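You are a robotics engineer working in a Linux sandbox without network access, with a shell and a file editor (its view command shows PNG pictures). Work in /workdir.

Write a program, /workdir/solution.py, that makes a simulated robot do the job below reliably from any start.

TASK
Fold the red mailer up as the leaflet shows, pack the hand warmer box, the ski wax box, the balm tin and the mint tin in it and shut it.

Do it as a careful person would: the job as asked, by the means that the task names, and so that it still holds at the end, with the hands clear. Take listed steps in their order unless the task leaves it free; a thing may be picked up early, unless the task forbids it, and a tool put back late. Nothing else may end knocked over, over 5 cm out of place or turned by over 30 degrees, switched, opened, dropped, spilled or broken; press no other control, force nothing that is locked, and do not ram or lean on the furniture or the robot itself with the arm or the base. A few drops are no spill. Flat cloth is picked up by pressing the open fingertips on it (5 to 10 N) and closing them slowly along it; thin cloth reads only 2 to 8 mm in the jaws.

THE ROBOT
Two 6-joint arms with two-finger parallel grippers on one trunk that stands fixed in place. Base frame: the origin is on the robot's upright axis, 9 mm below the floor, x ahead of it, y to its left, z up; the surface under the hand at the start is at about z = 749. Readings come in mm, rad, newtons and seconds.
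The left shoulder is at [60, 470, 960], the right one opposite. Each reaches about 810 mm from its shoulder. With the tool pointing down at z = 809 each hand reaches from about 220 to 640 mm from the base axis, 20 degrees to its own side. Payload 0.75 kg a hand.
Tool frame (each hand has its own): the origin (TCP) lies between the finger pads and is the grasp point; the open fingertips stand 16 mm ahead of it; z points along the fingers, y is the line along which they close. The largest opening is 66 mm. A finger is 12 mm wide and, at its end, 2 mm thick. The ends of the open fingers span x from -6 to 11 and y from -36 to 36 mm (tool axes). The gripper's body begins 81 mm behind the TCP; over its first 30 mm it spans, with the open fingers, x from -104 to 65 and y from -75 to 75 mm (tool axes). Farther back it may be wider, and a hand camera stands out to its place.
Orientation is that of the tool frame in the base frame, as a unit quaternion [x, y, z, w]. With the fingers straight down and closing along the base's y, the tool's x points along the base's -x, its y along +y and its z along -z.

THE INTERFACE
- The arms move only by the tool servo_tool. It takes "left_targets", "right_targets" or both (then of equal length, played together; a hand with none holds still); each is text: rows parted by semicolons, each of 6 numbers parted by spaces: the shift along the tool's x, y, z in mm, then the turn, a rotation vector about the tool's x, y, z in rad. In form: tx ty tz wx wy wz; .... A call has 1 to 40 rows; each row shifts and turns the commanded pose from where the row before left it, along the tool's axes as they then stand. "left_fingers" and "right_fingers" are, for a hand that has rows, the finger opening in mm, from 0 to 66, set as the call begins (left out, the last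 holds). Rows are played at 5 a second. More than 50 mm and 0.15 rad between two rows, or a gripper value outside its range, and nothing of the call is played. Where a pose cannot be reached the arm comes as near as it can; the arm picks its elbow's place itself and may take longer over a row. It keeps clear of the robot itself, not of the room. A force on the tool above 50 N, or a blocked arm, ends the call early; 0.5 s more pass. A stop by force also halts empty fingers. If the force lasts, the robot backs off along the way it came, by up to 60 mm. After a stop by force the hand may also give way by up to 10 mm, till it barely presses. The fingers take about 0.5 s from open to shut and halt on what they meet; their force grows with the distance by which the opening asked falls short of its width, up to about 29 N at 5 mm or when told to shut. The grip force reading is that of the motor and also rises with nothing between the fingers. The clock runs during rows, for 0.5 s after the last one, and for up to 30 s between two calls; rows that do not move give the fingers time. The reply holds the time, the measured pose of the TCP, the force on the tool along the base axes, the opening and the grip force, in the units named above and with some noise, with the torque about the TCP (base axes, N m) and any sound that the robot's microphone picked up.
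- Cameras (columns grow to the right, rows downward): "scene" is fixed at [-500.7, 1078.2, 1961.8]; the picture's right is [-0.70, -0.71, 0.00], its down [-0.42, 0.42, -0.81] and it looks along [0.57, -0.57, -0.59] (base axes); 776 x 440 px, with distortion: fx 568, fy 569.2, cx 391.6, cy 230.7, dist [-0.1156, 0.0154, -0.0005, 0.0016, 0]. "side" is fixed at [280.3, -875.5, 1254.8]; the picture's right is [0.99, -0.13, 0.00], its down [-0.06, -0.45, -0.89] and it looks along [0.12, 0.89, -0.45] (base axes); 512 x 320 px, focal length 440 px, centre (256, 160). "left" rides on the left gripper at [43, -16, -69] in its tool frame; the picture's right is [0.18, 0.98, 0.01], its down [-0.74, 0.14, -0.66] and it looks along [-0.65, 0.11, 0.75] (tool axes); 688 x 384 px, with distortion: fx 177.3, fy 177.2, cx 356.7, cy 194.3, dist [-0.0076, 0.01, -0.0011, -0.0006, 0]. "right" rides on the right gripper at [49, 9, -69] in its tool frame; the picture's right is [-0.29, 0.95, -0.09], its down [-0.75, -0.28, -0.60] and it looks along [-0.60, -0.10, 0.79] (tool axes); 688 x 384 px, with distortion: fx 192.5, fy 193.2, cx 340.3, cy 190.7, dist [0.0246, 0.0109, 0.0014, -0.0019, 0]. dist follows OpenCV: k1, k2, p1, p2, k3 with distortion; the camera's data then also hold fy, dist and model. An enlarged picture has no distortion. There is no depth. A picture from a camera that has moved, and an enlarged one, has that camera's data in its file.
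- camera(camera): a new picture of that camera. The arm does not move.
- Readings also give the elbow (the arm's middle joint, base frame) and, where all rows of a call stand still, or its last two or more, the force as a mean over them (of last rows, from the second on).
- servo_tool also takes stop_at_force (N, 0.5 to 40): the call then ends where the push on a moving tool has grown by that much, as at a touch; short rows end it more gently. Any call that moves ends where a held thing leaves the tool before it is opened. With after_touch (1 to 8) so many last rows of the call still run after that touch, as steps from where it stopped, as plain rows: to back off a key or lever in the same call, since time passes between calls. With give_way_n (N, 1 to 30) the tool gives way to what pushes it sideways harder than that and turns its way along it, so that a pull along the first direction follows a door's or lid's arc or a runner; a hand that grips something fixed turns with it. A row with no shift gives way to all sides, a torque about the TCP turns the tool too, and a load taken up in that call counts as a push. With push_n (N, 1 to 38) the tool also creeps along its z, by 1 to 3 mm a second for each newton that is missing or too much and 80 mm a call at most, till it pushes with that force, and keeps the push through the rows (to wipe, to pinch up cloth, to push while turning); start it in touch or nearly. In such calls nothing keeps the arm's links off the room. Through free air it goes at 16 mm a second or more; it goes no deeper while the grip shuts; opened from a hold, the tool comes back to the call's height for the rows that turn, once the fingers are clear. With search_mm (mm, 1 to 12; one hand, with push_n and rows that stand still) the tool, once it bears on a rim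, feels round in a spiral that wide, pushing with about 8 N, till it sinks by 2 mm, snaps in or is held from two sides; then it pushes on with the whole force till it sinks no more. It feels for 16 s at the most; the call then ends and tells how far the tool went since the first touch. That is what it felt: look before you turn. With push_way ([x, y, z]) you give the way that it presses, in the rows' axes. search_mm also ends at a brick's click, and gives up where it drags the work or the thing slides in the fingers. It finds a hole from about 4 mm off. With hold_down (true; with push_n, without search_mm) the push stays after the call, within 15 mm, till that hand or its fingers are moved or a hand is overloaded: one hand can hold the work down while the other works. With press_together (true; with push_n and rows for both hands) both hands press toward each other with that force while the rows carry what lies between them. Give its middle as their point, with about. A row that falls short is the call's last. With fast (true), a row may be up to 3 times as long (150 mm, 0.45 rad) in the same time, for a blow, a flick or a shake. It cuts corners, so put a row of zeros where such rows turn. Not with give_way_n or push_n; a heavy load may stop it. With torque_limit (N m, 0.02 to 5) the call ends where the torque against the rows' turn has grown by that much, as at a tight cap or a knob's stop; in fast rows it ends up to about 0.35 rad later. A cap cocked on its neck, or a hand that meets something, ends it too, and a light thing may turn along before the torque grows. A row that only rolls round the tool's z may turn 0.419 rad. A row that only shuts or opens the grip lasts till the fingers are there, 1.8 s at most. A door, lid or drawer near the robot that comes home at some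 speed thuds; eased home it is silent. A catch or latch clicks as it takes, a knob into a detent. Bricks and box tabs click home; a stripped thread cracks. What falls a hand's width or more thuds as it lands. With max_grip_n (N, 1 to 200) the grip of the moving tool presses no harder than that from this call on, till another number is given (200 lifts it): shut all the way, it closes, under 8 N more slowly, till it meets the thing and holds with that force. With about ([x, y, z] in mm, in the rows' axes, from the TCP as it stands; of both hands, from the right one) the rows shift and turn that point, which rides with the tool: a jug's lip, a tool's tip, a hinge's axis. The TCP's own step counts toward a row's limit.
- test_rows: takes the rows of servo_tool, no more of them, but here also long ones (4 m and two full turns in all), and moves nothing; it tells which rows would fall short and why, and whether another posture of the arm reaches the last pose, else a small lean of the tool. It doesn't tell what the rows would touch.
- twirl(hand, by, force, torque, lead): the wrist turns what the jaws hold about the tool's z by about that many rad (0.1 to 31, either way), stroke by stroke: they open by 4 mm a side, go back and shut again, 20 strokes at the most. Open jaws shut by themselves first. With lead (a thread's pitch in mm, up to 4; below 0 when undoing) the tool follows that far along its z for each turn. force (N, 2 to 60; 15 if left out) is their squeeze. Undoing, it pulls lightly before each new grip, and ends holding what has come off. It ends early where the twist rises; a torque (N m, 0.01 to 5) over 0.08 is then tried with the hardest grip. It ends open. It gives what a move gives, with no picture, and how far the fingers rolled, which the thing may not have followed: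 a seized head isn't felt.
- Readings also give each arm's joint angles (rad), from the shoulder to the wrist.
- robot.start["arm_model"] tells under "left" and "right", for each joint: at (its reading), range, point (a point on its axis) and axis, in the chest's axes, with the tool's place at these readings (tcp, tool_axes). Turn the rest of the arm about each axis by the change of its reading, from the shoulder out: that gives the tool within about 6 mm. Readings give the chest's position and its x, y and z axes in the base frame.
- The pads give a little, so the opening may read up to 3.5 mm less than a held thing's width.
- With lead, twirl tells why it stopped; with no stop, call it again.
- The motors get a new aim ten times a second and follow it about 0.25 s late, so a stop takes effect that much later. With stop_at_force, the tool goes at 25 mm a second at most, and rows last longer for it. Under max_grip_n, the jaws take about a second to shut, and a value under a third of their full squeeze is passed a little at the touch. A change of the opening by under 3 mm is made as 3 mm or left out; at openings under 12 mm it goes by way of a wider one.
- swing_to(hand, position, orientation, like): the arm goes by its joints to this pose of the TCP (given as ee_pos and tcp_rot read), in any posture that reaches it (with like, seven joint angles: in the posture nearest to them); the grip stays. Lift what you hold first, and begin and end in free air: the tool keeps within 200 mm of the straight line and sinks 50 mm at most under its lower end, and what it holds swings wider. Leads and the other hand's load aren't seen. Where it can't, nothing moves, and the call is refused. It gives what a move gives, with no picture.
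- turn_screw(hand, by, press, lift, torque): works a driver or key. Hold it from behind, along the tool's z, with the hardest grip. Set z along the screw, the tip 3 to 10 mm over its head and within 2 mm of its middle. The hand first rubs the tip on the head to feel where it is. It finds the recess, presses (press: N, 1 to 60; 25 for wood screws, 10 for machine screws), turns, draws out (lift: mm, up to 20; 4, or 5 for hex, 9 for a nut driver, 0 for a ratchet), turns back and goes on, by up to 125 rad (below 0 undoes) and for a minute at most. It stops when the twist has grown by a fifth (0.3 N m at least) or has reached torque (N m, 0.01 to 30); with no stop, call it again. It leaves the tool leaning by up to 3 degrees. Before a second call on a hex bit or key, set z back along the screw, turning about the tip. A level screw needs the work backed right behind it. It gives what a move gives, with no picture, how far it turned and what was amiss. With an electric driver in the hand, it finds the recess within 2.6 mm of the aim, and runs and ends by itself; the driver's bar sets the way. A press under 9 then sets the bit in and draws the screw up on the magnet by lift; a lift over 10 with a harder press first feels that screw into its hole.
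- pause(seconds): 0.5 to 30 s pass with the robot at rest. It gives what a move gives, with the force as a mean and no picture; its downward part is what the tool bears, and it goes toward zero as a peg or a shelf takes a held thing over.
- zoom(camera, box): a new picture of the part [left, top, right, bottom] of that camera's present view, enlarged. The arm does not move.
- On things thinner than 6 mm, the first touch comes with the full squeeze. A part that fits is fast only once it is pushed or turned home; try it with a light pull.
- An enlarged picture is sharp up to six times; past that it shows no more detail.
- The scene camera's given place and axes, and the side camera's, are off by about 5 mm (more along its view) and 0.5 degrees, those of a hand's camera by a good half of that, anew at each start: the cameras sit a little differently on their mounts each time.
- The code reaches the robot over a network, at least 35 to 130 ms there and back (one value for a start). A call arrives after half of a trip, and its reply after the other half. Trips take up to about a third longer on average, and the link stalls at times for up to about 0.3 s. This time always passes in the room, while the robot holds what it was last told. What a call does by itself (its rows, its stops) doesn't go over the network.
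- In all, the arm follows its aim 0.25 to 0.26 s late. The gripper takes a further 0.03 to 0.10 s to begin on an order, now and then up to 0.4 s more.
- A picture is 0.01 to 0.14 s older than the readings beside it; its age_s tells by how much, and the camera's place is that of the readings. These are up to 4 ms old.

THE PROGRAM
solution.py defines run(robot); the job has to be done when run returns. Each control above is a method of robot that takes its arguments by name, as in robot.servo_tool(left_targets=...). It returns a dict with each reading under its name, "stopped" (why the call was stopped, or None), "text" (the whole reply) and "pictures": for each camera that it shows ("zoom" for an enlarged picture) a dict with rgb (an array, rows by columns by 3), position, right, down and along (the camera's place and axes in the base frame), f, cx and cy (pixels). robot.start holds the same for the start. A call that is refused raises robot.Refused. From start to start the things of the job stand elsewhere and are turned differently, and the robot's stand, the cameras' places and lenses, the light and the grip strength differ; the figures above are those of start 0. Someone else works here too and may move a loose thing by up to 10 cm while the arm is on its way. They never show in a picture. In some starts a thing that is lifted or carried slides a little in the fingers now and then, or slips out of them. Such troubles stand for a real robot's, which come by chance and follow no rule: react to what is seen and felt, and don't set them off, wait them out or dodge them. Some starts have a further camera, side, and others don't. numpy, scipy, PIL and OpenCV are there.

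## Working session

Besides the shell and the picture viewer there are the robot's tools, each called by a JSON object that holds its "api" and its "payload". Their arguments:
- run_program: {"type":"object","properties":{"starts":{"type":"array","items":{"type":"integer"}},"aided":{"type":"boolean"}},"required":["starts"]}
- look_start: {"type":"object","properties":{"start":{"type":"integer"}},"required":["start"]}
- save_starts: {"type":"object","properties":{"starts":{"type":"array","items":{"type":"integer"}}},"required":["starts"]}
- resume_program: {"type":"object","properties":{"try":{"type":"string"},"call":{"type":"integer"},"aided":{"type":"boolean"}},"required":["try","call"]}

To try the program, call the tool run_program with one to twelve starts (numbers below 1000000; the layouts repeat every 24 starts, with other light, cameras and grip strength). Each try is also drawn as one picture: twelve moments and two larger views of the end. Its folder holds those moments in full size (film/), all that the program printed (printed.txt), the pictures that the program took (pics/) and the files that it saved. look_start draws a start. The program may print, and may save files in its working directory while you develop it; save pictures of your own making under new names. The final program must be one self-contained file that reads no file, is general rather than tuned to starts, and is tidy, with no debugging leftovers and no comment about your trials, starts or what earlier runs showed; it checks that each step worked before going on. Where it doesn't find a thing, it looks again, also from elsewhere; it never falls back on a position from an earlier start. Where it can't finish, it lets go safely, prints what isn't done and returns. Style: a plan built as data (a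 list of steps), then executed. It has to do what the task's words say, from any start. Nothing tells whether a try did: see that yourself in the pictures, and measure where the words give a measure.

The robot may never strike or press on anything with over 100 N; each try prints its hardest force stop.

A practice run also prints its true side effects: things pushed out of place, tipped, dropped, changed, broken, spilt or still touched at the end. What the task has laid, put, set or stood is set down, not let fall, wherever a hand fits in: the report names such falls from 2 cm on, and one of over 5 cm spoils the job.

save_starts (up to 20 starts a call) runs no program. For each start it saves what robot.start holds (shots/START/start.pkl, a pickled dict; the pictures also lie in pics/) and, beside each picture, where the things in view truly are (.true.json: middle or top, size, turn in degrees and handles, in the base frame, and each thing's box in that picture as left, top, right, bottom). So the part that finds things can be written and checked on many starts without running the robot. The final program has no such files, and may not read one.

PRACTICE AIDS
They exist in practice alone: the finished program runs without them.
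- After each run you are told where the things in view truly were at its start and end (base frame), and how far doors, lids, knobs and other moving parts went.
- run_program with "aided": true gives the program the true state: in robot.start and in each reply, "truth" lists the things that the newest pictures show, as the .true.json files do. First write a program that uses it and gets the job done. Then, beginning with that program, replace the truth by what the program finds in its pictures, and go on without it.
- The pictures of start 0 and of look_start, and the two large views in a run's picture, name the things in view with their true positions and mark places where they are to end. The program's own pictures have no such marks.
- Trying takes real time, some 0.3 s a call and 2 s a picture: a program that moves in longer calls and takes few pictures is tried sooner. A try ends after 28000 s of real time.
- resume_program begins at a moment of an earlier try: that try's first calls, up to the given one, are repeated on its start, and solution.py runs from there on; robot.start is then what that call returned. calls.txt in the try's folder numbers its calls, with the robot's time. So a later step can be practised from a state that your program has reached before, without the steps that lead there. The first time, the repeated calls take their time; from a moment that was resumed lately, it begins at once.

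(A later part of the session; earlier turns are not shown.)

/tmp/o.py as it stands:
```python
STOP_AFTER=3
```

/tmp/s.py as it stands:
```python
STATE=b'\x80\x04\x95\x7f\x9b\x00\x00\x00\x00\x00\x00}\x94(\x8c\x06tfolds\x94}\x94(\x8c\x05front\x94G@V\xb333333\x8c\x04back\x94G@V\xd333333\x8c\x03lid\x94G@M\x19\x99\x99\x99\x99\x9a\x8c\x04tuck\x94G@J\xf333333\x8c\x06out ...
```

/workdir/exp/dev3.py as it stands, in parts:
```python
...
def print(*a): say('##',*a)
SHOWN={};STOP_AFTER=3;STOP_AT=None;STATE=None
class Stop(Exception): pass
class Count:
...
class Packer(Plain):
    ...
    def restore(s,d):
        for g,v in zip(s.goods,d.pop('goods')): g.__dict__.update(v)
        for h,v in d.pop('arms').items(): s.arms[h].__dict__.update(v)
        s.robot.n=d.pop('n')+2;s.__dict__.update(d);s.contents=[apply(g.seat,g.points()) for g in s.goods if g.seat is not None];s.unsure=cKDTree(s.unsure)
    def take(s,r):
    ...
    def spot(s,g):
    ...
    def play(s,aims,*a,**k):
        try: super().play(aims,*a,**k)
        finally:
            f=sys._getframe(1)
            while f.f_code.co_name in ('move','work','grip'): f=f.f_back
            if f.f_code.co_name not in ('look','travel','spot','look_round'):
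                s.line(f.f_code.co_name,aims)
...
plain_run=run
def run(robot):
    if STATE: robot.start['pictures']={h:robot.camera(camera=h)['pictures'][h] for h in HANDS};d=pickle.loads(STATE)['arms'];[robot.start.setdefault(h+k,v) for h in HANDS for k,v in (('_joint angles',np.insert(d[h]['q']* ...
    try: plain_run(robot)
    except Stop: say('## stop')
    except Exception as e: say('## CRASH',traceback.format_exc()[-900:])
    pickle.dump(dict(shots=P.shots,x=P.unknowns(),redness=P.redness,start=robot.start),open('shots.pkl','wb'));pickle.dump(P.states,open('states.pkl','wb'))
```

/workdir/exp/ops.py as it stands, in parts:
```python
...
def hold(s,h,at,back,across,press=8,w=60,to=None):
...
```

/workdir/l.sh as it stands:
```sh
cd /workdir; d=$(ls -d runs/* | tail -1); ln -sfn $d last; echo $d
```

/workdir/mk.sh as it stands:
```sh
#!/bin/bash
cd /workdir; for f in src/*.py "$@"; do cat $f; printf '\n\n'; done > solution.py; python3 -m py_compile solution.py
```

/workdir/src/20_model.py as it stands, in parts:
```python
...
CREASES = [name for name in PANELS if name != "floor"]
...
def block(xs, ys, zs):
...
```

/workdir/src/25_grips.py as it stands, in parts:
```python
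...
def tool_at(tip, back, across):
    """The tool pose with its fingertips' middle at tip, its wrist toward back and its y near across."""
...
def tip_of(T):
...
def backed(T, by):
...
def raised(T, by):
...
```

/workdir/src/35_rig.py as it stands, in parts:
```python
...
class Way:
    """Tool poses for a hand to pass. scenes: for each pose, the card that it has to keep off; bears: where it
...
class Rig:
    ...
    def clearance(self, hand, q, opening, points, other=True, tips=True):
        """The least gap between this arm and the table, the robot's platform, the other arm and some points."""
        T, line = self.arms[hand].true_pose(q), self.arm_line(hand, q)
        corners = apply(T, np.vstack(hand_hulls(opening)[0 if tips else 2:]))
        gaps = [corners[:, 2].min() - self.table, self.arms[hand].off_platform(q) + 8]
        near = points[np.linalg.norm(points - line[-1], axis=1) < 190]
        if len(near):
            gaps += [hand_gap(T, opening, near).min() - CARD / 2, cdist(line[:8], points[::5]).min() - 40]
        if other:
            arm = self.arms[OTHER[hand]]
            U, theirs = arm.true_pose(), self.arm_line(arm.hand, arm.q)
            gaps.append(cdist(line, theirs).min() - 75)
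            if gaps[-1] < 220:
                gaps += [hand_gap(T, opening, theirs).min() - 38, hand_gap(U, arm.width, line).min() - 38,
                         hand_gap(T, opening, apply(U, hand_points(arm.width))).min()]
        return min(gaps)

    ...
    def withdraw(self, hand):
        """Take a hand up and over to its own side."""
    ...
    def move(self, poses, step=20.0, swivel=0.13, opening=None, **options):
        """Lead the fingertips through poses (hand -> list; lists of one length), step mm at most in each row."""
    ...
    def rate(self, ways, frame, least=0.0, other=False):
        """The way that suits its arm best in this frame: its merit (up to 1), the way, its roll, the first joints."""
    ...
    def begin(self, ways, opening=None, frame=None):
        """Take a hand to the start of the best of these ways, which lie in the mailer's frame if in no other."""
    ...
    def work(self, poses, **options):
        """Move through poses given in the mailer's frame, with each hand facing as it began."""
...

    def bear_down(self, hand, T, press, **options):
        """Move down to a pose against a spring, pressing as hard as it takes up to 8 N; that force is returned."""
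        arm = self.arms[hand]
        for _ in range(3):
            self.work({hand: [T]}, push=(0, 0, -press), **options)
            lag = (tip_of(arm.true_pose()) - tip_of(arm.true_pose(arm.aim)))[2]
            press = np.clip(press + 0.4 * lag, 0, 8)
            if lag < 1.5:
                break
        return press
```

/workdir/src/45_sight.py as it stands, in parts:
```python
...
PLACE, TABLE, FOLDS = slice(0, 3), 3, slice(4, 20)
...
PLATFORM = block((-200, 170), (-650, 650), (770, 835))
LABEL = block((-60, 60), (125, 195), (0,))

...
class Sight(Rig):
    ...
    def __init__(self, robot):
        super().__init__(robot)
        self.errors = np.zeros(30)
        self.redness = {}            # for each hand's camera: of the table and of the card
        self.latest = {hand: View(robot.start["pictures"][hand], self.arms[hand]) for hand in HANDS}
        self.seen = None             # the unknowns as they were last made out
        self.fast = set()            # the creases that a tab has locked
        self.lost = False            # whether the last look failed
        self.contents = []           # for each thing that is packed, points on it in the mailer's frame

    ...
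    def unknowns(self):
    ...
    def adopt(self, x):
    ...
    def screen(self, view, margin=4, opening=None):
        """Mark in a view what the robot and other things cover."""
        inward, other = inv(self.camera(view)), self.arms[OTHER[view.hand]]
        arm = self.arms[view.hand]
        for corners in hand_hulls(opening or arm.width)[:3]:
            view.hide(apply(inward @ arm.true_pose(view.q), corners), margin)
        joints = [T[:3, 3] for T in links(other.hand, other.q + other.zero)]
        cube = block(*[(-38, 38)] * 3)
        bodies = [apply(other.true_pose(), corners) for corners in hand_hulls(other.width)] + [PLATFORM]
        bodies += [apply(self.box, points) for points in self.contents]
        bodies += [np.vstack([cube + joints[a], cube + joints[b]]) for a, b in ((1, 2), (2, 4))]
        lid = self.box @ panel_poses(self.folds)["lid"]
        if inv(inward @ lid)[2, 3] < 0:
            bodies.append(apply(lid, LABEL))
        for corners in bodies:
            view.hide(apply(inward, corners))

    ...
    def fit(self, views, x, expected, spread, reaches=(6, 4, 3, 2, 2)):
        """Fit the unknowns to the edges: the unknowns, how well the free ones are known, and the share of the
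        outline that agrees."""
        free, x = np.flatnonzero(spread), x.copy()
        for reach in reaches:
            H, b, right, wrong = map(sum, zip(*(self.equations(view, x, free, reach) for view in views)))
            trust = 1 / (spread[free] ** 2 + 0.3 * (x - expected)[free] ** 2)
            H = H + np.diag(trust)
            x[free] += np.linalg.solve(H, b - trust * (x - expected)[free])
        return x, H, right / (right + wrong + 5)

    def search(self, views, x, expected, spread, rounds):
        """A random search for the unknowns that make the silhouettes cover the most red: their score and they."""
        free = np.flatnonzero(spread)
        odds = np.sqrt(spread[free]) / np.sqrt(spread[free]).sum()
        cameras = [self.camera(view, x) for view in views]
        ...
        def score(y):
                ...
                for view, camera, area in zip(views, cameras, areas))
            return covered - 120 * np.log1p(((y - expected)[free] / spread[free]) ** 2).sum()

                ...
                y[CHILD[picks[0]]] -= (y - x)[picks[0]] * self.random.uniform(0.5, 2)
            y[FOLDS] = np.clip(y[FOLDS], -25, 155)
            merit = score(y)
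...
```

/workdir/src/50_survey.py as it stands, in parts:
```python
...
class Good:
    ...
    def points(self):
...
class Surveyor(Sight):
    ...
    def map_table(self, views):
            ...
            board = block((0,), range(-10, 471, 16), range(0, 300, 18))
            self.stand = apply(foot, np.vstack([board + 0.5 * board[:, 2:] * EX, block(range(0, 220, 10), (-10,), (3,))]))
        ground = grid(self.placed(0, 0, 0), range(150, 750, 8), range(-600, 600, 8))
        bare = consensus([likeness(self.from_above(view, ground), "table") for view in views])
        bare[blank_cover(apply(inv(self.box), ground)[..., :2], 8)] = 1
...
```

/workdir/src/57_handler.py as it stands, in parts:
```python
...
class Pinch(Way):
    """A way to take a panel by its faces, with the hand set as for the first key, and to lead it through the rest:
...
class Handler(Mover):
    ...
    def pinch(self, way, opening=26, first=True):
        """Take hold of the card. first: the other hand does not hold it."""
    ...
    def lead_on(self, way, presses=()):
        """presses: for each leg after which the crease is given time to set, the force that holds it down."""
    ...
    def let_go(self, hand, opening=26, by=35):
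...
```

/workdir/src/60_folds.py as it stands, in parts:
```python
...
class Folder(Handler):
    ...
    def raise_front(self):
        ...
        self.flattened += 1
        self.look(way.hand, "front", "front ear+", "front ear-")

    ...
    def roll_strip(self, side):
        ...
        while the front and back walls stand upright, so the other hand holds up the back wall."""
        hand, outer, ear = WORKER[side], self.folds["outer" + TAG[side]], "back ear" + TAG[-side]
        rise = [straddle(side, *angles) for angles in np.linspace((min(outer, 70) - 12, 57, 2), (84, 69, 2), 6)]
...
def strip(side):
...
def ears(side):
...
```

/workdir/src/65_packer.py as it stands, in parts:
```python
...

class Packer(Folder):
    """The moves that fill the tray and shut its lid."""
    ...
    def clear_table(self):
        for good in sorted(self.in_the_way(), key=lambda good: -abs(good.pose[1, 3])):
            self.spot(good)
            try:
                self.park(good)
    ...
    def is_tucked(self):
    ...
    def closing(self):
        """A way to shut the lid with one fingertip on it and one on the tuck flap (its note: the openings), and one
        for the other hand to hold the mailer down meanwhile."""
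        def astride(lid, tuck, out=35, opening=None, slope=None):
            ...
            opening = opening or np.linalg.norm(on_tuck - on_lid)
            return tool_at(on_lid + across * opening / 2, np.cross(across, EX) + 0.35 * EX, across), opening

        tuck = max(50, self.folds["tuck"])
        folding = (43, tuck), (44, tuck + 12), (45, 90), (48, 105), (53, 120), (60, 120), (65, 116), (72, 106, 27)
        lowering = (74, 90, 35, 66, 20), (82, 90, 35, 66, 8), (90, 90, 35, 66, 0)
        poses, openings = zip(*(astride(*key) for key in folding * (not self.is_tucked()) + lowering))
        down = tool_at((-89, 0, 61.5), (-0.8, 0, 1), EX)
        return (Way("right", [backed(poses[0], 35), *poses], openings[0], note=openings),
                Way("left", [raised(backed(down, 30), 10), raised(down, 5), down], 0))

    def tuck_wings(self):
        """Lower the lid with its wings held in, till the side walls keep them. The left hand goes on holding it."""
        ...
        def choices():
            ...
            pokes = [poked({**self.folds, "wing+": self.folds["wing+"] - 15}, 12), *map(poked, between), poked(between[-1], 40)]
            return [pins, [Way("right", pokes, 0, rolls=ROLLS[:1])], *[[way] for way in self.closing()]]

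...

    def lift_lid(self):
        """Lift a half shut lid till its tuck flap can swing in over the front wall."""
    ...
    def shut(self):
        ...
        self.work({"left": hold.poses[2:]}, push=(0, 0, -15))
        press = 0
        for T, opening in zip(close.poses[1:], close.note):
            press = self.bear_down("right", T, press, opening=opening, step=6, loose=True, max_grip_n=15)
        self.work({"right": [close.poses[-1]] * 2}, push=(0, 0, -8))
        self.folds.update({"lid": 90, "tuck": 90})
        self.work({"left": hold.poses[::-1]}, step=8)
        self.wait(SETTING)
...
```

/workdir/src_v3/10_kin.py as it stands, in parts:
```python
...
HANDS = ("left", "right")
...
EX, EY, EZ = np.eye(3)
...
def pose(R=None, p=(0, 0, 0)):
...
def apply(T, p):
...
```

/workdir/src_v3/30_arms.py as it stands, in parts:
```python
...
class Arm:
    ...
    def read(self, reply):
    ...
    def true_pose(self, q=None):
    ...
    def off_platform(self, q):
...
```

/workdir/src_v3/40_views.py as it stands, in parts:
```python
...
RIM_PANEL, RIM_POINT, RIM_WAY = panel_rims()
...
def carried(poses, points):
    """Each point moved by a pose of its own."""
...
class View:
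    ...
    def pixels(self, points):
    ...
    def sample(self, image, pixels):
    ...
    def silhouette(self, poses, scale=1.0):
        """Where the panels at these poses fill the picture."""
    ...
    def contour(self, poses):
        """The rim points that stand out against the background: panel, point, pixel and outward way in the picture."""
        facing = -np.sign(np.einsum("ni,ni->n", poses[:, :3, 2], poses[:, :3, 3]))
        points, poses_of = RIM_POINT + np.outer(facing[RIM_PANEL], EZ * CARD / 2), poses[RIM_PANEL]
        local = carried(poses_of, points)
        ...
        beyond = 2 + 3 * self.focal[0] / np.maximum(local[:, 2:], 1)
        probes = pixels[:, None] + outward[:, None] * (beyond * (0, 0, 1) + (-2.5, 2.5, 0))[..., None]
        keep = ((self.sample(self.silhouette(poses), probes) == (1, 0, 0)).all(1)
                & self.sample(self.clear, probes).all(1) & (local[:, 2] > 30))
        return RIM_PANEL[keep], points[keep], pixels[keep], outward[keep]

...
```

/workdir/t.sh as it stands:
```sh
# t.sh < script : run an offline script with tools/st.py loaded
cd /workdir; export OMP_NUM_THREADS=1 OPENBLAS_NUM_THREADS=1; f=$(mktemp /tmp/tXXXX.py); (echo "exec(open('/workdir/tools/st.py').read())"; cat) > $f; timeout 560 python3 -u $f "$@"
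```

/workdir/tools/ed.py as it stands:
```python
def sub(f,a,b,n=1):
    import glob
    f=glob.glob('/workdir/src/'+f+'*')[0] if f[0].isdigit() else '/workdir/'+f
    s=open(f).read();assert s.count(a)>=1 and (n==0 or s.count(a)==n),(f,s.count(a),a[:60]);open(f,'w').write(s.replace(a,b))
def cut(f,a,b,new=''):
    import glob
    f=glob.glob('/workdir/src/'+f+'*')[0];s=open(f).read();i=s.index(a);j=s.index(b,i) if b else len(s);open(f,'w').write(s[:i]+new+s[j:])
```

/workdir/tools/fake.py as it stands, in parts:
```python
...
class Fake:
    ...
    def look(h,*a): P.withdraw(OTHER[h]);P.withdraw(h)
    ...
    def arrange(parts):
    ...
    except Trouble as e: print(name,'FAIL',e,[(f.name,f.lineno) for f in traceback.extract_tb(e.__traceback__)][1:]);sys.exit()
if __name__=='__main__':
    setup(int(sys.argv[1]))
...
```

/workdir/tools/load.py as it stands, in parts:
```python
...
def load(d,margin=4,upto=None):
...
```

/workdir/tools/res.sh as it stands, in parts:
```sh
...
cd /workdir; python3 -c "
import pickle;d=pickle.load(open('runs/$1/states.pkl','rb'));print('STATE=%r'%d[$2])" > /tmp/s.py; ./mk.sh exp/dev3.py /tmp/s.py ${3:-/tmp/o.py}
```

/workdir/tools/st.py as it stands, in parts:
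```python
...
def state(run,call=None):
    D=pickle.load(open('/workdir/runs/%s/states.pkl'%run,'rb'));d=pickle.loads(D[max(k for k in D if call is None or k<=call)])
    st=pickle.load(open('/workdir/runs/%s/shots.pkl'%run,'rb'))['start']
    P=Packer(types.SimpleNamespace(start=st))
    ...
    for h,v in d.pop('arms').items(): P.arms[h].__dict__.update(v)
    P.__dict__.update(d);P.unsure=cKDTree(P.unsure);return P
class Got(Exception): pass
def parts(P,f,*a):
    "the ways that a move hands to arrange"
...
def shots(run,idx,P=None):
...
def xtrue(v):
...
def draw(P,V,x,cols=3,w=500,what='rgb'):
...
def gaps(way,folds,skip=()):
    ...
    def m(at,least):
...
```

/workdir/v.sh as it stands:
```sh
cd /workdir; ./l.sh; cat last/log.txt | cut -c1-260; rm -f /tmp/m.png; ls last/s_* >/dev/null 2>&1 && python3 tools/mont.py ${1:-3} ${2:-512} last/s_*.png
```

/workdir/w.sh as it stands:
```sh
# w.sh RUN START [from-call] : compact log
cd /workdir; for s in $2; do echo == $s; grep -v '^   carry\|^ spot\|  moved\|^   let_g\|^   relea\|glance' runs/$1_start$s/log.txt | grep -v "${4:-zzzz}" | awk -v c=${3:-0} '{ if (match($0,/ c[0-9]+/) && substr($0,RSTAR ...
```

```bash
cd /workdir && grep '^#' runs/065_start14/log.txt | tail -12 | cut -c1-120; ./w.sh 065 14 850 | cut -c1-110 | tail -32
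```

```text
# lift_lid c1044 t1928 v10:4 cpu7 (465 -37 -99) d1,0,0 lid=43 tuck=56 i-=90/84 w-=152/87
# shut c1094 t2029 v14:6 cpu16 (474 -42 -92) d2,-1,0 lid=59 tuck=53 w+=92/88 w-=160/88
# lift_lid c1127 t2093 v21:6 cpu15 (476 -43 -92) d2,0,-1 lid=46 tuck=54 i-=90/84 w-=160/88
# shut c1177 t2191 v27:6 cpu15 (485 -46 -84) d2,-1,-1 lid=59 tuck=54 w+=81/88 i-=90/85 w-=180/88
# lift_lid c1209 t2259 v34:6 cpu14 (487 -43 -84) d1,0,-1 lid=45 tuck=54 w+=81/88 i-=90/85 w-=180/88
## While trying to shut the lid: no posture of the arm has room for this.
## at [('shut', 1824), ('begin', 629)] c1209
# recover c1215 t2273 v40:2 cpu1 (487 -43 -84) d1,0,-1 w+=87 i-=90/85 w-=179/88
# shut c1265 t2361 v42:5 cpu10 (483 -50 -85) d1,0,0 lid=73 tuck=100 w+=90 i-=90/85 w-=197/88
# shut c1312 t2451 v47:7 cpu18 (484 -49 -86) d2,-1,0 lid=75 tuck=99 fe+=67/89 w+=98/88 w-=200/88
# shut c1351 t2532 v54:5 cpu10 (484 -47 -86) d2,-1,0 lid=74 tuck=100 w+=111/88 w-=195/88
## Not done: shut the lid.
 shut c1271 l -1,-1,1 w0.0 d7,-5,0 
 shut c1272 l 0,-1,-1 w0.0 d7,-5,0 w-=93
 bear_ c1273 r -3,3,6 w66.0 d7,-5,0 
 bear_ c1274 r -3,3,6 w66.0 d7,-5,0 
 bear_ c1275 r -3,3,6 w66.0 d7,-5,0 
 bear_ c1276 r -3,6,14 w66.0 d7,-5,0 
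 bear_ c1277 r -3,5,14 w66.0 d7,-5,0 
 bear_ c1278 r -2,6,14 w66.0 d7,-5,0 
 bear_ c1279 r -3,9,23 w65.5 d7,-5,0 F=89 B=88 lid=75 tuck=99
 bear_ c1280 r -2,9,23 w65.5 d7,-5,0 
 bear_ c1281 r -2,9,23 w65.8 d7,-5,0 
 shut c1282 r -2,9,23 w65.8 d7,-5,0 
 shut c1283 l 2,0,-3 w0.0 d7,-5,0 w-=88
 shut c1285 r 1,1,0 w66.0 lid=73
# shut c1312 t2451 v47:7 cpu18 (484 -49 -86) d2,-1,0 lid=75 tuck=99 fe+=67/89 w+=98/88 w-=200/88
 shut c1315 r -2,2,4 w66.0 d5,-5,0 
 shut c1318 l -1,1,0 w0.0 d5,-5,0 w-=90
 shut c1319 l 0,1,-2 w0.0 d5,-5,0 w-=93
 bear_ c1320 r -2,2,4 w66.0 d5,-5,0 
 bear_ c1321 r -2,1,3 w66.0 d5,-5,0 
 bear_ c1322 r -2,1,3 w66.0 d5,-5,0 
 bear_ c1323 r -2,4,12 w66.0 d5,-5,0 
 bear_ c1324 r -2,5,13 w66.0 d5,-5,0 
 bear_ c1325 r -2,5,13 w66.0 d5,-5,0 
 bear_ c1326 r -2,8,20 w65.5 d5,-5,0 lid=76
 bear_ c1327 r -2,8,20 w65.5 d5,-5,0 
 bear_ c1328 r -2,8,20 w65.5 d5,-5,0 
 shut c1329 r -2,8,20 w65.5 d5,-5,0 
 shut c1330 l 0,-1,0 w0.0 d6,-6,0 w-=88
 shut c1332 r 2,1,-1 w66.0 d4,-1,0 lid=73
# shut c1351 t2532 v54:5 cpu10 (484 -47 -86) d2,-1,0 lid=74 tuck=100 w+=111/88 w-=195/88
## Not done: shut the lid.
```

```bash
cd /workdir; cat > tools/rl.py <<'E'
"replay recorded looks: rl.py RUN_startN ..."
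exec(open('/workdir/tools/st.py').read())
import time
def short(k): return k.replace('front ear','fe').replace('back ear','be').replace('outer','o').replace('inner','i').replace('top','t').replace('wing','w').replace('front','F').replace('back','B')
class Out(Exception): pass
def looks(run):
    S=pickle.load(open('/workdir/runs/%s/shots.pkl'%run,'rb'))['shots'];G={}
    for i,sh in enumerate(S):
        if 'look' in sh: G.setdefault(sh['look'][0],[]).append(i)
    D={k:pickle.loads(v) for k,v in pickle.load(open('/workdir/runs/%s/states.pkl'%run,'rb')).items()}
    for n,idx in G.items():
        c=S[idx[-1]]['n'];P=state(run,min([k for k in D if k>=c] or [c]));prev=[k for k in D if k<S[idx[0]]['n']]
        P.contents=[apply(g.seat,g.points()) for g in P.goods if g.seat is not None]
        P,V=shots(run,idx,P);_,ch,x0=V[0].sh['look'];xt=xtrue(V[-1]);x0=x0.copy();P.seen=D[max(prev)]['seen'].copy() if prev else x0.copy()
        for k,cr in enumerate(CREASES):
            if cr in P.fast: x0[4+k]=90
            elif 'wing' in cr and x0[4+k]>100: x0[4+k]=P.seen[4+k]=90
        yield n,P,V,ch,x0,xt
if __name__=='__main__':
  for run in sys.argv[1:]:
    out=[]
    for n,P,V,ch,x0,xt in looks(run):
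        P.adopt(x0);it=iter(V);used=[]
        def visit(*a):
            v=next(it,None)
            if v is None: raise Out()
            used.append(v);return v
        P.visit=visit;P.withdraw=lambda h:None;P.outlooks=lambda *a:[];fit=P.fit;A=[]
        P.fit=lambda *a,**k:(lambda r:(A.append(r[2]),r)[1])(fit(*a,**k))
        try: P.look('left',*ch);ok=''
        except (Out,Trouble): ok='!%.2f'%A[-1]
        x=P.unknowns();fr=set().union(*[v.sh['fresh'] for v in V]);d=(x-xt)[:3];d[2]=(d[2]+180)%360-180
        out.append('%s%d:%d/%d%s%s%s'%(V[0].sh['why'][-5][:3],n,len(used),len(V),ok,' d%s'%np.round(d) if abs(d).max()>3 else '',''.join(' %s=%.0f/%.0f'%(short(c),x[4+k],xt[4+k]) for k,c in enumerate(CREASES) if c in fr and c not in P.fast and abs(x-xt)[4+k]>4)))
    print(run,'; '.join(out))
E
python3 - <<'E'
exec(open('/workdir/tools/ed.py').read())
sub('40','''        probes = pixels[:, None] + outward[:, None] * (beyond * (0, 0, 1) + (-2.5, 2.5, 0))[..., None]
        keep = ((self.sample(self.silhouette(poses), probes) == (1, 0, 0)).all(1)
''','''        probes = (self.pixels(carried(poses_of, RIM_POINT))[:, None]
                  + outward[:, None] * (beyond * (0, 0, 0, 1) + (-2.5, 0.7, 2.5, 0))[..., None])
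        keep = ((self.sample(self.silhouette(poses, 3), probes * 3 + 1) == (1, 0, 0, 0)).all(1)
''')
E
export OMP_NUM_THREADS=1 OPENBLAS_NUM_THREADS=1; (python3 tools/rl.py 062_start14 063_start14 062_start3 & python3 tools/rl.py 065_start14 064_start14; wait)
```

```text
065_start14 lif1:2/4; shu5:2/4 w-=97/88; lif10:2/4 w-=92/87; shu14:3/6 w+=152/88; lif21:6/6 w-=92/88; shu27:4/6 w-=93/88; lif34:2/6 w+=78/88; rec40:2/2 F=101/91 w-=101/88; shu42:2/5 w-=102/88; shu47:5/7 w+=103/88 w-=108/88; shu54:2/5 tuck=155/100 w+=98/88 w-=104/88
064_start14 shu1:2/3 w+=93/88 w-=148/88; shu4:2/5 w-=146/88; shu9:2/4 w-=96/88; shu13:2/2 w-=131/88; shu15:2/4 F=85/91 w+=80/88 w-=123/88; rec19:4/7 F=117/91 w+=126/88 w-=106/88
062_start14 rec38:2/2; cra44:2/2; cra47:2/2; shi50:2/2; shi53:2/2; rai56:2/2; cra59:2/2; shi62:2/2; rai65:2/2; shi68:2/2; rai71:2/3 be-=24/10; fol75:2/2 be-=82/77; fol78:2/2 fe+=96/87; shi81:2/2 fe+=96/87; cre84:3/3 fe+=96/87; rol88:3/4 fe-=80/87; shi93:2/2 fe-=75/87; cre96:2/2 fe-=75/87; rol99:3/3; pac103:2/3; pac107:3/3; pac111:3/3; pac115:4/6; fol122:5/6; rec129:5/6; shu136:5/5
063_start14 fol1:6/7; shi9:5/6; shu16:2/2 w+=76/88 w-=119/88; rec18:2/4 w-=154/88
062_start3 cra39:2/2; shi42:2/2; shi45:2/2; cra48:2/2; shi51:2/2; shi54:2/2; rai57:2/2; shi60:2/2; rai63:2/2; shi66:2/2; rai69:2/2; fol72:2/2; fol75:2/2 fe+=93/86; shi78:3/3 fe+=92/86; cre82:2/2 fe+=93/86; rol85:3/4 t+=58/78 i+=62/101 be+=81/89 fe-=80/87; rol90:5/6; shi97:2/2; rec99:2/2 F=98/89; rec101:3/3 fe-=80/87
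```

```bash
cd /workdir && ./t.sh <<'E'
P,V=shots('064_start14',(4,5));x=xtrue(V[-1]);draw(P,V,x,2,400);a=cv2.imread('/tmp/m.png');draw(P,V,x,2,400,'ev');a=np.hstack([a,cv2.imread('/tmp/m.png')])
P,V=shots('063_start14',(9,10));x=xtrue(V[-1]);draw(P,V,x,2,400);b=cv2.imread('/tmp/m.png');draw(P,V,x,2,400,'ev');cv2.imwrite('/tmp/m.png',np.vstack([a,np.hstack([b,cv2.imread('/tmp/m.png')])]))
E
```

```text
(no output)
```

View /tmp/m.png

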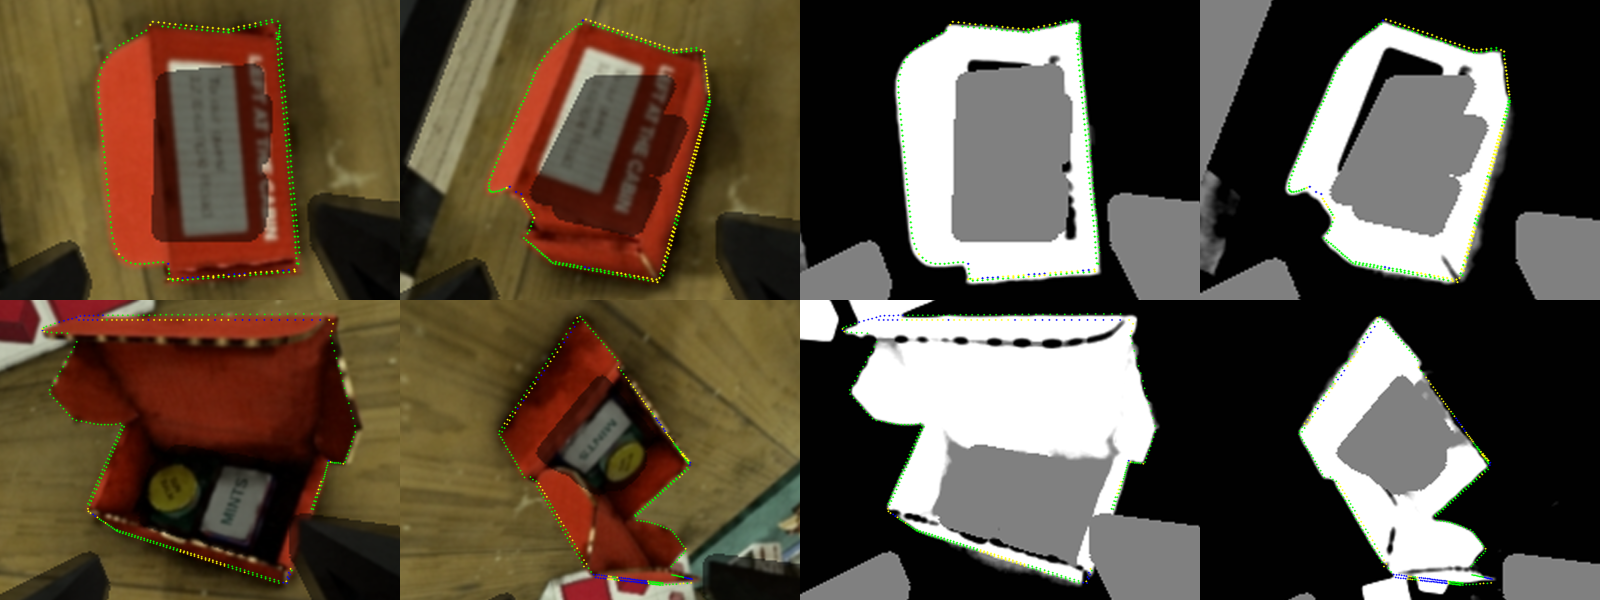

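```bash
cd /workdir && python3 - <<'E'
exec(open('/workdir/tools/ed.py').read())
sub('40','''        facing = -np.sign(np.einsum("ni,ni->n", poses[:, :3, 2], poses[:, :3, 3]))
''','''        height = -np.einsum("ni,ni->n", poses[:, :3, 2], poses[:, :3, 3])
        facing = np.sign(height)
''')
sub('40','''& (local[:, 2] > 30))''','''& (local[:, 2] > 30)
                & (np.abs(height)[RIM_PANEL] > 0.15 * np.linalg.norm(local, axis=1)))''')
sub('45','''        bodies += [apply(self.box, points) for points in self.contents]
''','''        bodies += [apply(self.box, points) for points in self.contents] + self.screens
''')
sub('45','''        self.contents = []  ''','''        self.screens = []            # corners of things against which the mailer cannot be made out
        self.contents = []  ''')
sub('50','''block(range(0, 220, 10), (-10,), (3,))]))
''','''block(range(0, 220, 10), (-10,), (3,))]))
            self.screens = [apply(foot, [(z / 2, y, z) for y in (-10, 470) for z in (10, 300)])]
''')
sub('45','y[FOLDS] = np.clip(y[FOLDS], -25, 155)','y[FOLDS] = np.clip(y[FOLDS], -25, 110)')
sub('45','''trust * (x - expected)[free])
''','''trust * (x - expected)[free])
            x[FOLDS] = np.clip(x[FOLDS], -25, 110)
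''')
sub('45','covered - 120 *','covered - 150 * len(views) *')
sub('45','block((-60, 60), (125, 195), (0,))','block((-68, 68), (118, 195), (0,))')
sub('65','''        self.spot(good)
        hand = HANDS''','''        self.fast |= {"front", "back"}
        self.spot(good)
        hand = HANDS''')
sub('tools/st.py','P.unsure=cKDTree(P.unsure);return P','''P.unsure=cKDTree(P.unsure)
    if len(P.stand) and not P.screens: P.screens=[P.stand[[1,16,494,509]]]
    return P''')
sub('exp/dev3.py','s.unsure=cKDTree(s.unsure)','s.unsure=cKDTree(s.unsure);s.screens=s.screens or [s.stand[[1,16,494,509]]] if len(s.stand) else []')
sub('tools/rl.py',"        P,V=shots(run,idx,P);","        if P.contents: P.fast|={'front','back'}\n        P,V=shots(run,idx,P);")
E
export OMP_NUM_THREADS=1 OPENBLAS_NUM_THREADS=1; (python3 tools/rl.py 062_start14 063_start14 062_start3 & python3 tools/rl.py 065_start14 064_start14; wait)
```

```text
065_start14 lif1:2/4; shu5:2/4 w-=97/88; lif10:2/4; shu14:3/6 w+=110/88; lif21:5/6; shu27:3/6; lif34:2/6 w+=78/88; rec40:2/2 w-=93/88; shu42:2/5 tuck=94/101 w-=102/88; shu47:7/7!0.65 tuck=90/100 w-=110/88; shu54:2/5 tuck=110/100 w+=98/88 w-=110/88
064_start14 shu1:2/3 w-=110/88; shu4:3/5 w-=110/88; shu9:2/4 w-=98/88; shu13:2/2 w-=101/88; shu15:2/4 w+=80/88 w-=110/88; rec19:2/7 w+=83/88 w-=94/88
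062_start14 rec38:2/2; cra44:2/2; cra47:2/2; shi50:2/2; shi53:2/2; rai56:2/2; cra59:2/2; shi62:2/2; rai65:2/2; shi68:2/2; rai71:2/3 be-=25/10; fol75:2/2 be-=82/77; fol78:2/2 fe+=96/87; shi81:2/2 fe+=96/87; cre84:2/3 fe+=96/87; rol88:2/4 be-=81/77; shi93:2/2 fe-=75/87; cre96:2/2 fe-=75/87; rol99:3/3; pac103:2/3; pac107:2/3; pac111:3/3; pac115:4/6; fol122:5/6; rec129:5/6; shu136:3/5
063_start14 fol1:6/7; shi9:2/6; shu16:2/2!0.92 w+=77/88 w-=105/88; rec18:2/4 w+=79/88 w-=110/88
062_start3 cra39:2/2; shi42:2/2; shi45:2/2; cra48:2/2; shi51:2/2; shi54:2/2; rai57:2/2; shi60:2/2; rai63:2/2; shi66:2/2; rai69:2/2; fol72:2/2; fol75:2/2 fe+=82/86; shi78:3/3 fe+=92/86; cre82:2/2 fe+=93/86; rol85:4/4 t+=57/78 i+=62/101 be+=80/89 fe-=82/87; rol90:5/6; shi97:2/2; rec99:2/2; rec101:3/3 fe-=79/87
```

```bash
cd /workdir && cat > tools/res.sh <<'E'
# res.sh RUN_startN CALL [RUN_startN CALL ...]: build a solution that resumes from the states saved at those calls (picked by time)
cd /workdir; python3 -c "
import pickle,sys;a=sys.argv[1:];print('STATES=%r'%[pickle.load(open('runs/%s/states.pkl'%r,'rb'))[int(c)] for r,c in zip(a[::2],a[1::2])])" "$@" > /tmp/s.py; ./mk.sh exp/dev3.py /tmp/s.py /tmp/o.py
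E
python3 - <<'E'
exec(open('/workdir/tools/ed.py').read())
sub('exp/dev3.py',"def run(robot):\n","def run(robot):\n    global STATE\n    if STATES: STATE=min(STATES,key=lambda d:abs(pickle.loads(d)['t']-robot.start['time_s']))\n")
sub('exp/dev3.py',"STATE=None\n","STATE=None;STATES=None\n")
sub('exp/dev3.py',"('move','work','grip')","('move','work','grip','bear_down')")
sub('35','self.arms[hand].off_platform(q) + 8]','4 * self.arms[hand].off_platform(q) + 8]')
sub('65','''        """A way to shut the lid with one fingertip on it and one on the tuck flap (its note: the openings), and one
        for the other hand to hold the mailer down meanwhile."""''','''        """A way to shut the lid with one fingertip on it and one on the tuck flap; its note holds the openings."""''')
sub('65','''        down = tool_at((-89, 0, 61.5), (-0.8, 0, 1), EX)
        return (Way("right", [backed(poses[0], 35), *poses], openings[0], note=openings),
                Way("left", [raised(backed(down, 30), 10), raised(down, 5), down], 0))
''','''        return Way("right", [backed(poses[0], 35), *poses], openings[0], note=openings)

    def hold_down(self):
        self.begin([HOLDING_DOWN])
        self.work({"left": HOLDING_DOWN.poses[1:]}, step=5)
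        self.work({"left": HOLDING_DOWN.poses[2:]}, push=(0, 0, -18))
''')
sub('65','''class Packer(Folder):''','''ON_WALL = tool_at((-89, 0, 61.5), (-0.8, 0, 1), EX)
HOLDING_DOWN = Way("left", [raised(backed(ON_WALL, 30), 10), raised(ON_WALL, 5), ON_WALL], 0)


class Packer(Folder):''')
sub('65','*[[way] for way in self.closing()]]','[self.closing()], [HOLDING_DOWN]]')
cut('65','''    def lift_lid''','''        press = 0''','''    def reopen(self):
        """Bend a half shut lid right back, so that it stays open and its tuck flap can be swung in anew."""
        keys = {}, {"lid": -20, "tuck": 52}, {"lid": 12}
        way, _ = self.arrange(lambda: [[Pinch("right", self.folds, "tuck", (60, 238), toward, *keys)
                                        for toward in (10, -5, -20)], [HOLDING_DOWN]])
        self.pinch(way)
        self.hold_down()
        self.lead_on(way, [0])
        self.let_go("right")
        self.work({"left": HOLDING_DOWN.poses[::-1]}, step=8)
        self.folds.update({"wing+": 60, "wing-": 60})
        self.look("right", "lid", "tuck", "wing+", "wing-")

    def shut(self):
        """Bend the tuck flap in behind the front wall and press the lid down."""
        is_open = self.folds["lid"] < 30
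        if is_open:
            self.tuck_wings()
        elif self.is_tucked():
            self.withdraw("left")
        else:
            return self.reopen()
        close = self.begin([self.closing()])
        self.work({"right": close.poses[1:2]}, step=6)
        if is_open:
            self.let_go("left", 12, 25)
            self.move({"left": [pose(p=self.box[:3, :3] @ (-50, 0, 20)) @ self.arms["left"].true_pose()]})
        self.hold_down()
''')
sub('65','self.work({"left": hold.poses[::-1]}','self.work({"left": HOLDING_DOWN.poses[::-1]}')
E
echo "STOP_AFTER=2;N=[0]
def STOP_AT(s):
    N[0]+=1;return N[0]>=4" > /tmp/o.py; tools/res.sh 063_start14 891 064_start14 944; ./t.sh <<'E'
P=state('064_start14',944)
for L,w in ((20,60),(10,58),(0,58)): gaps(HOLDING_DOWN,{**P.folds,'lid':L,'wing-':w},strip(-1)+ears(-1))
ps=parts(P,P.reopen);print([round(P.rate([w],P.box,-2)[0],2) for w in ps[0]])
E
```

```text
  roll 0 wing- -10@2, lid 16@1, tuck 20@2, front 41@2
  roll 1 wing- -8@2, lid 13@1, tuck 20@2, back 41@2
  roll 0 wing- -12@2, tuck 11@2, lid 20@2, front 41@2
  roll 1 wing- -12@2, tuck 11@2, lid 16@1, back 41@2
  roll 0 wing- -11@2, tuck 7@2, lid 24@1, front 41@2
  roll 1 wing- -11@2, tuck 7@2, lid 23@1, back 41@2
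[np.float64(0.93), np.float64(0.94), np.float64(0.51)]
```

{"api": "resume_program", "payload": {"try": "063_start14", "call": 890, "aided": true}}

```text
start 14: the program ran to its end; ended at 1751 s after 59 calls; force stops 0; side effects: none; picture: runs/066_start14/film.png
truly, at the start (base frame, mm): red mailer middle [357.0, 6.0, 735.0], turned -93.0 degrees; hand warmer box middle [453.0, -316.0, 741.0], turned -24.0 degrees; red mailer inside top [361.0, 6.0, 736.0], turned -93.0 degrees; ski wax box middle [340.0, -300.0, 742.0], turned 87.0 degrees; balm tin middle [326.0, 293.0, 742.0], turned -116.0 degrees; mint tin middle [445.0, 304.0, 742.0], turned -64.0 degrees; red mailer left wall top middle [364.0, 161.0, 735.0], turned to -0.0 degrees (shut 90.0, open 0.0); red mailer left outer wall middle [363.0, 128.0, 735.0], turned to -0.0 degrees (shut 90.0, open 0.0); red mailer left inner wall middle [366.0, 192.0, 735.0], turned to -0.0 degrees (shut 90.0, open 0.0); red mailer left back ear middle [441.0, 115.0, 735.0], turned to 0.0 degrees (shut 90.0, open 0.0); red mailer left front ear middle [283.0, 122.0, 735.0], turned to -0.0 degrees (shut 90.0, open 0.0); red mailer left lid wing middle [521.0, 102.0, 735.0], turned to 0.0 degrees (shut 90.0, open 0.0); red mailer back wall middle [438.0, 2.0, 735.0], turned to -0.0 degrees (shut 90.0, open 0.0); red mailer front wall middle [277.0, 10.0, 735.0], turned to 0.0 degrees (shut 90.0, open 0.0); red mailer lid middle [516.0, -1.0, 735.0], turned to -0.0 degrees (shut 90.0, open 0.0); red mailer right front ear middle [273.0, -103.0, 735.0], turned to -0.0 degrees (shut 90.0, open 0.0)
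truly, at the end (base frame, mm): mint tin middle [447.0, -67.0, 763.0], turned -15.0 degrees; red mailer right wall top middle [434.0, -123.0, 793.0], turned to 93.3 degrees (shut 90.0, open 0.0); red mailer right outer wall middle [433.0, -127.0, 764.0], turned to 89.5 degrees (shut 90.0, open 0.0); red mailer right inner wall middle [435.0, -120.0, 764.0], turned to 86.0 degrees (shut 90.0, open 0.0); red mailer right lid wing middle [437.0, -116.0, 769.0], turned to 88.9 degrees (shut 90.0, open 0.0); red mailer left wall top middle [480.0, 51.0, 792.0], turned to 94.9 degrees (shut 90.0, open 0.0); red mailer lid middle [457.0, -36.0, 790.0], turned to 91.4 degrees (shut 90.0, open 0.0)
truly, parts that move: red mailer left wall top turns from 90 (shut) to 0 (open) degrees: -0 at the start, -0 to 95.1 on the way, 94.9 at the end; red mailer left outer wall turns from 90 (shut) to 0 (open) degrees: -0 at the start, -0 to 89.8 on the way, 89.6 at the end; red mailer left inner wall turns from 90 (shut) to 0 (open) degrees: -0 at the start, -0 to 90.8 on the way, 84.8 at the end; red mailer left back ear turns from 90 (shut) to 0 (open) degrees: 0 at the start, 0 to 0 on the way, 0 at the end; red mailer left front ear turns from 90 (shut) to 0 (open) degrees: -0 at the start, -0 to -0 on the way, -0 at the end; red mailer left lid wing turns from 90 (shut) to 0 (open) degrees: 0 at the start, 0 to 91.5 on the way, 88.4 at the end; red mailer back wall turns from 90 (shut) to 0 (open) degrees: -0 at the start, -0 to 91.3 on the way, 91.2 at the end; red mailer front wall turns from 90 (shut) to 0 (open) degrees: 0 at the start, 0 to 89.5 on the way, 89.2 at the end
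```

```bash
cd /workdir && ./w.sh 066 14 915 | cut -c1-100 | head -36
```

```text
== 14
 hold_ c915 l 1,0,0 w0.0 tuck=62
 hold_ c916 l 1,1,-1 w0.0 t-=95 i-=85
 shut c917 r 1,0,1 w61.0 
 shut c918 r -1,-1,1 w58.0 lid=44 tuck=66
 shut c919 r -2,-3,4 w50.6 tuck=86
 shut c920 r -2,-2,4 w50.6 tuck=88
 shut c921 r -2,-2,4 w50.4 
 shut c922 r -2,-4,-1 w45.1 lid=50 tuck=103
 shut c923 r -1,-6,-1 w36.3 lid=55 tuck=115
 shut c924 r -1,-5,-3 w36.8 d2,-4,-2 lid=64 w+=88
 shut c925 r -2,-2,-1 w36.8 d2,-4,-2 lid=67
 shut c926 r -1,0,2 w37.3 d2,-4,-2 lid=69 tuck=109
 shut c927 r -1,0,3 w37.0 d2,-4,-2 
 shut c928 r -1,0,3 w37.0 d2,-4,-2 
 shut c929 r 2,5,2 w66.0 d2,-4,-2 tuck=103
 shut c930 r 2,5,2 w66.0 d2,-4,-2 
 shut c931 r 2,5,2 w66.0 d2,-4,-2 
 shut c932 r 5,2,-8 w66.0 d2,-4,-2 lid=88 tuck=91
 shut c933 r 4,3,-3 w66.0 d2,-4,-2 lid=91 tuck=88
 shut c934 r 4,3,-3 w66.0 d2,-4,-2 
 shut c935 l -1,0,-1 w0.0 d2,-4,-2 
 shut c937 r 2,2,-1 w66.0 d2,-4,-2 
# shut c949 t1745 v1:3 cpu4 (460 -35 -105) d1,-1,0 lid=110/91 tuck=90 w+=90 i-=90/85 w-=92/88
## The mailer is folded, packed and shut.
```

```bash
cd /workdir; python3 - <<'E'
exec(open('/workdir/tools/ed.py').read())
sub('65','(48, 105), (53, 120), (60, 120), (65, 116), (72, 106, 27)','(47, 105), (51, 122), (59, 123), (65, 118), (72, 107, 27)')
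sub('65','''        for T, opening in zip(close.poses[1:], close.note):
            press = self.bear_down("right", T, press, opening=opening, step=6, loose=True, max_grip_n=15)
''','''        for T, (lid, opening) in zip(close.poses[1:], close.note):
            press = self.bear_down("right", T, press, 8 * (lid > 55), opening=opening, step=6, loose=True, max_grip_n=15)
''')
sub('65','+ 0.35 * EX, across), opening\n','+ 0.35 * EX, across), (lid, opening)\n')
sub('65','poses, openings = zip(','poses, note = zip(')
sub('65','openings[0], note=openings)','note[0][1], note=note)')
sub('65','''one on the tuck flap; its note holds the openings."""''','''one on the tuck flap; its note holds, for each pose, the
        lid's angle and the opening."""''')
cut('35','''    def bear_down''',None,'''    def bear_down(self, hand, T, press, most, **options):
        """Move down to a pose against a spring, pressing as hard as it takes up to a limit; that force is returned."""
        arm = self.arms[hand]
        for _ in range(3):
            self.work({hand: [T]}, push=(0, 0, -press), **options)
            lag = (tip_of(arm.true_pose()) - tip_of(arm.true_pose(arm.aim)))[2]
            if lag < 2 or press == most:
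                break
            press = min(press + 0.4 * lag, most)
        return press
''')
E
tools/res.sh 063_start14 891 064_start14 944; ls runs/066_start14/film | tail -3; python3 -c "
import cv2,glob
f=sorted(glob.glob('/workdir/runs/066_start14/pics/*.png'))[-2:];cv2.imwrite('/tmp/m.png',cv2.hconcat([cv2.imread(x) for x in f]))"
```

```text
09_1751s.png
10_1751s.png
11_1751s.png
```

View /tmp/m.png

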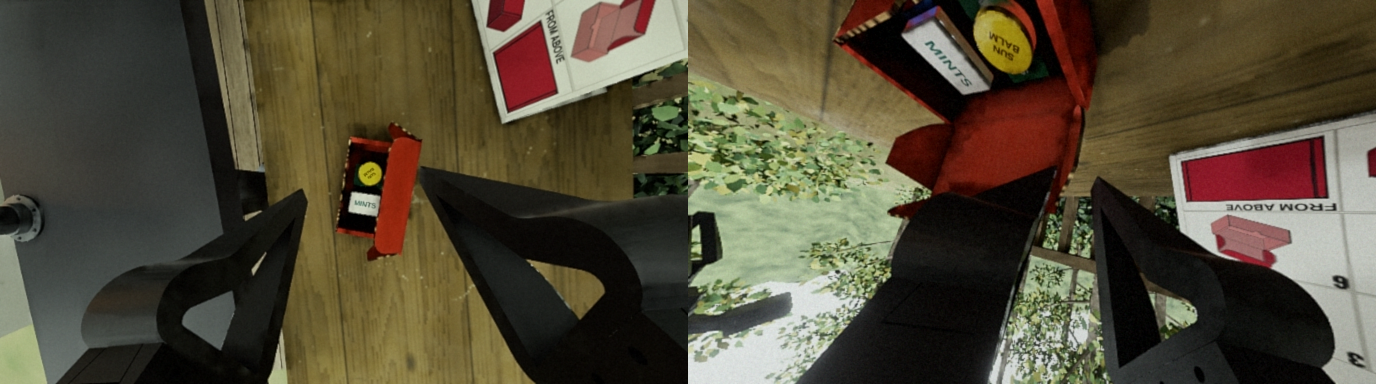

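{"api": "resume_program", "payload": {"try": "064_start14", "call": 943, "aided": true}}

```text
start 14: the program ran to its end; ended at 1995 s after 128 calls; force stops 0; side effects: none; picture: runs/067_start14/film.png
truly, at the start (base frame, mm): red mailer middle [357.0, 6.0, 735.0], turned -93.0 degrees; hand warmer box middle [453.0, -316.0, 741.0], turned -24.0 degrees; red mailer inside top [361.0, 6.0, 736.0], turned -93.0 degrees; ski wax box middle [340.0, -300.0, 742.0], turned 87.0 degrees; balm tin middle [326.0, 293.0, 742.0], turned -116.0 degrees; mint tin middle [445.0, 304.0, 742.0], turned -64.0 degrees; red mailer left wall top middle [364.0, 161.0, 735.0], turned to -0.0 degrees (shut 90.0, open 0.0); red mailer left outer wall middle [363.0, 128.0, 735.0], turned to -0.0 degrees (shut 90.0, open 0.0); red mailer left inner wall middle [366.0, 192.0, 735.0], turned to -0.0 degrees (shut 90.0, open 0.0); red mailer left back ear middle [441.0, 115.0, 735.0], turned to 0.0 degrees (shut 90.0, open 0.0); red mailer left front ear middle [283.0, 122.0, 735.0], turned to -0.0 degrees (shut 90.0, open 0.0); red mailer left lid wing middle [521.0, 102.0, 735.0], turned to 0.0 degrees (shut 90.0, open 0.0); red mailer back wall middle [438.0, 2.0, 735.0], turned to -0.0 degrees (shut 90.0, open 0.0); red mailer front wall middle [277.0, 10.0, 735.0], turned to 0.0 degrees (shut 90.0, open 0.0); red mailer lid middle [516.0, -1.0, 735.0], turned to -0.0 degrees (shut 90.0, open 0.0); red mailer right front ear middle [273.0, -103.0, 735.0], turned to -0.0 degrees (shut 90.0, open 0.0)
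truly, at the end (base frame, mm): red mailer inside top [418.0, -32.0, 736.0], turned -103.0 degrees; mint tin middle [401.0, -63.0, 763.0], turned -14.0 degrees; red mailer right wall top middle [394.0, -119.0, 793.0], turned to 93.1 degrees (shut 90.0, open 0.0); red mailer right outer wall middle [393.0, -122.0, 764.0], turned to 89.5 degrees (shut 90.0, open 0.0); red mailer right inner wall middle [394.0, -115.0, 764.0], turned to 86.1 degrees (shut 90.0, open 0.0); red mailer right lid wing middle [396.0, -112.0, 769.0], turned to 88.9 degrees (shut 90.0, open 0.0); red mailer left wall top middle [434.0, 57.0, 792.0], turned to 94.9 degrees (shut 90.0, open 0.0); red mailer left outer wall middle [435.0, 60.0, 764.0], turned to 89.5 degrees (shut 90.0, open 0.0); red mailer left inner wall middle [434.0, 53.0, 764.0], turned to 84.4 degrees (shut 90.0, open 0.0); red mailer lid middle [414.0, -31.0, 790.0], turned to 91.3 degrees (shut 90.0, open 0.0); red mailer left lid wing middle [434.0, 49.0, 769.0], turned to 88.9 degrees (shut 90.0, open 0.0)
truly, parts that move: red mailer left wall top turns from 90 (shut) to 0 (open) degrees: -0 at the start, -0 to 95.2 on the way, 94.9 at the end; red mailer left outer wall turns from 90 (shut) to 0 (open) degrees: -0 at the start, -0 to 89.6 on the way, 89.5 at the end; red mailer left inner wall turns from 90 (shut) to 0 (open) degrees: -0 at the start, -0 to 84.4 on the way, 84.4 at the end; red mailer left back ear turns from 90 (shut) to 0 (open) degrees: 0 at the start, 0 to 0 on the way, 0 at the end; red mailer left front ear turns from 90 (shut) to 0 (open) degrees: -0 at the start, -0 to 89.4 on the way, 89.4 at the end; red mailer left lid wing turns from 90 (shut) to 0 (open) degrees: 0 at the start, 0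 to 91.2 on the way, 88.9 at the end; red mailer back wall turns from 90 (shut) to 0 (open) degrees: -0 at the start, -0 to 91.3 on the way, 91.3 at the end; red mailer front wall turns from 90 (shut) to 0 (open) degrees: 0 at the start, 0 to 90.9 on the way, 89.1 at the end
```

```bash
cd /workdir && ./w.sh 067 14 915 | cut -c1-100 | grep '=\|#' | head -40
```

```text
== 14
 pinch c952 r 2,0,0 w26.0 F=91 B=91 lid=58 tuck=54 o+=90 t+=93 i+=86 fe+=89 be+=89 w+=88 o-=90 t-=95
 pinch c953 r 1,1,0 w1.8 d4,-2,-1 tuck=53
 hold_ c956 l 1,1,0 w0.0 d4,-2,-1 lid=60
 lead_ c958 r 1,2,1 w1.8 d4,-2,-1 B=89 lid=-16 tuck=51 w+=60 w-=57
 lead_ c960 r 1,3,2 w1.8 d4,3,2 lid=8 tuck=56 w-=25
 reope c963 l 1,1,-3 w0.0 d5,1,1 lid=3 w-=40
# reopen c977 t1809 v1:3 cpu5 (480 -60 -125) d2,2,0 lid=-2 tuck=56 w+=63 i-=90/84 w-=43
 pinch c984 r 1,1,-1 w25.8 lid=-2
# shift c1011 t1877 v5:6 cpu15 (416 -31 -104) d0,-1,0 fe+=67/89 i-=90/84
 tuck_ c1021 l -2,1,1 w1.8 r 0,0,1 w0.0 d1,-4,-1 w+=92 w-=91
 tuck_ c1022 r -1,2,2 w0.0 d1,-4,-1 w+=87
 shut c1027 r 0,3,2 w61.9 d1,-4,0 B=91 lid=39 tuck=61
 shut c1037 r -1,0,1 w58.0 lid=44 tuck=66
 shut c1038 r -2,-2,3 w50.1 tuck=88
 shut c1039 r -3,-2,4 w43.5 lid=47 tuck=103
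 shut c1040 r -3,-3,5 w33.1 lid=50 tuck=120
 shut c1041 r -4,-2,5 w34.7 lid=57
 shut c1043 r -2,-6,-2 w34.7 lid=63 tuck=118
 shut c1044 r -2,-3,-2 w38.4 d2,-3,-1 lid=68 tuck=114
 shut c1045 r -2,1,1 w38.2 d2,-3,-1 F=89 lid=70 tuck=112
 shut c1046 r 1,3,0 w66.0 d2,-3,-1 lid=73 tuck=102
 shut c1047 r 1,2,-3 w66.0 d2,-3,-1 lid=85 tuck=94 w+=89 w-=89
 shut c1048 r 1,3,-2 w66.0 d2,-3,-1 lid=91 tuck=88
# shut c1071 t1989 v12:5 cpu12 (418 -31 -103) d1,0,-1 lid=100/91 tuck=90 fe+=67/89 w+=90 i-=90/84 w-
## The mailer is folded, packed and shut.
```

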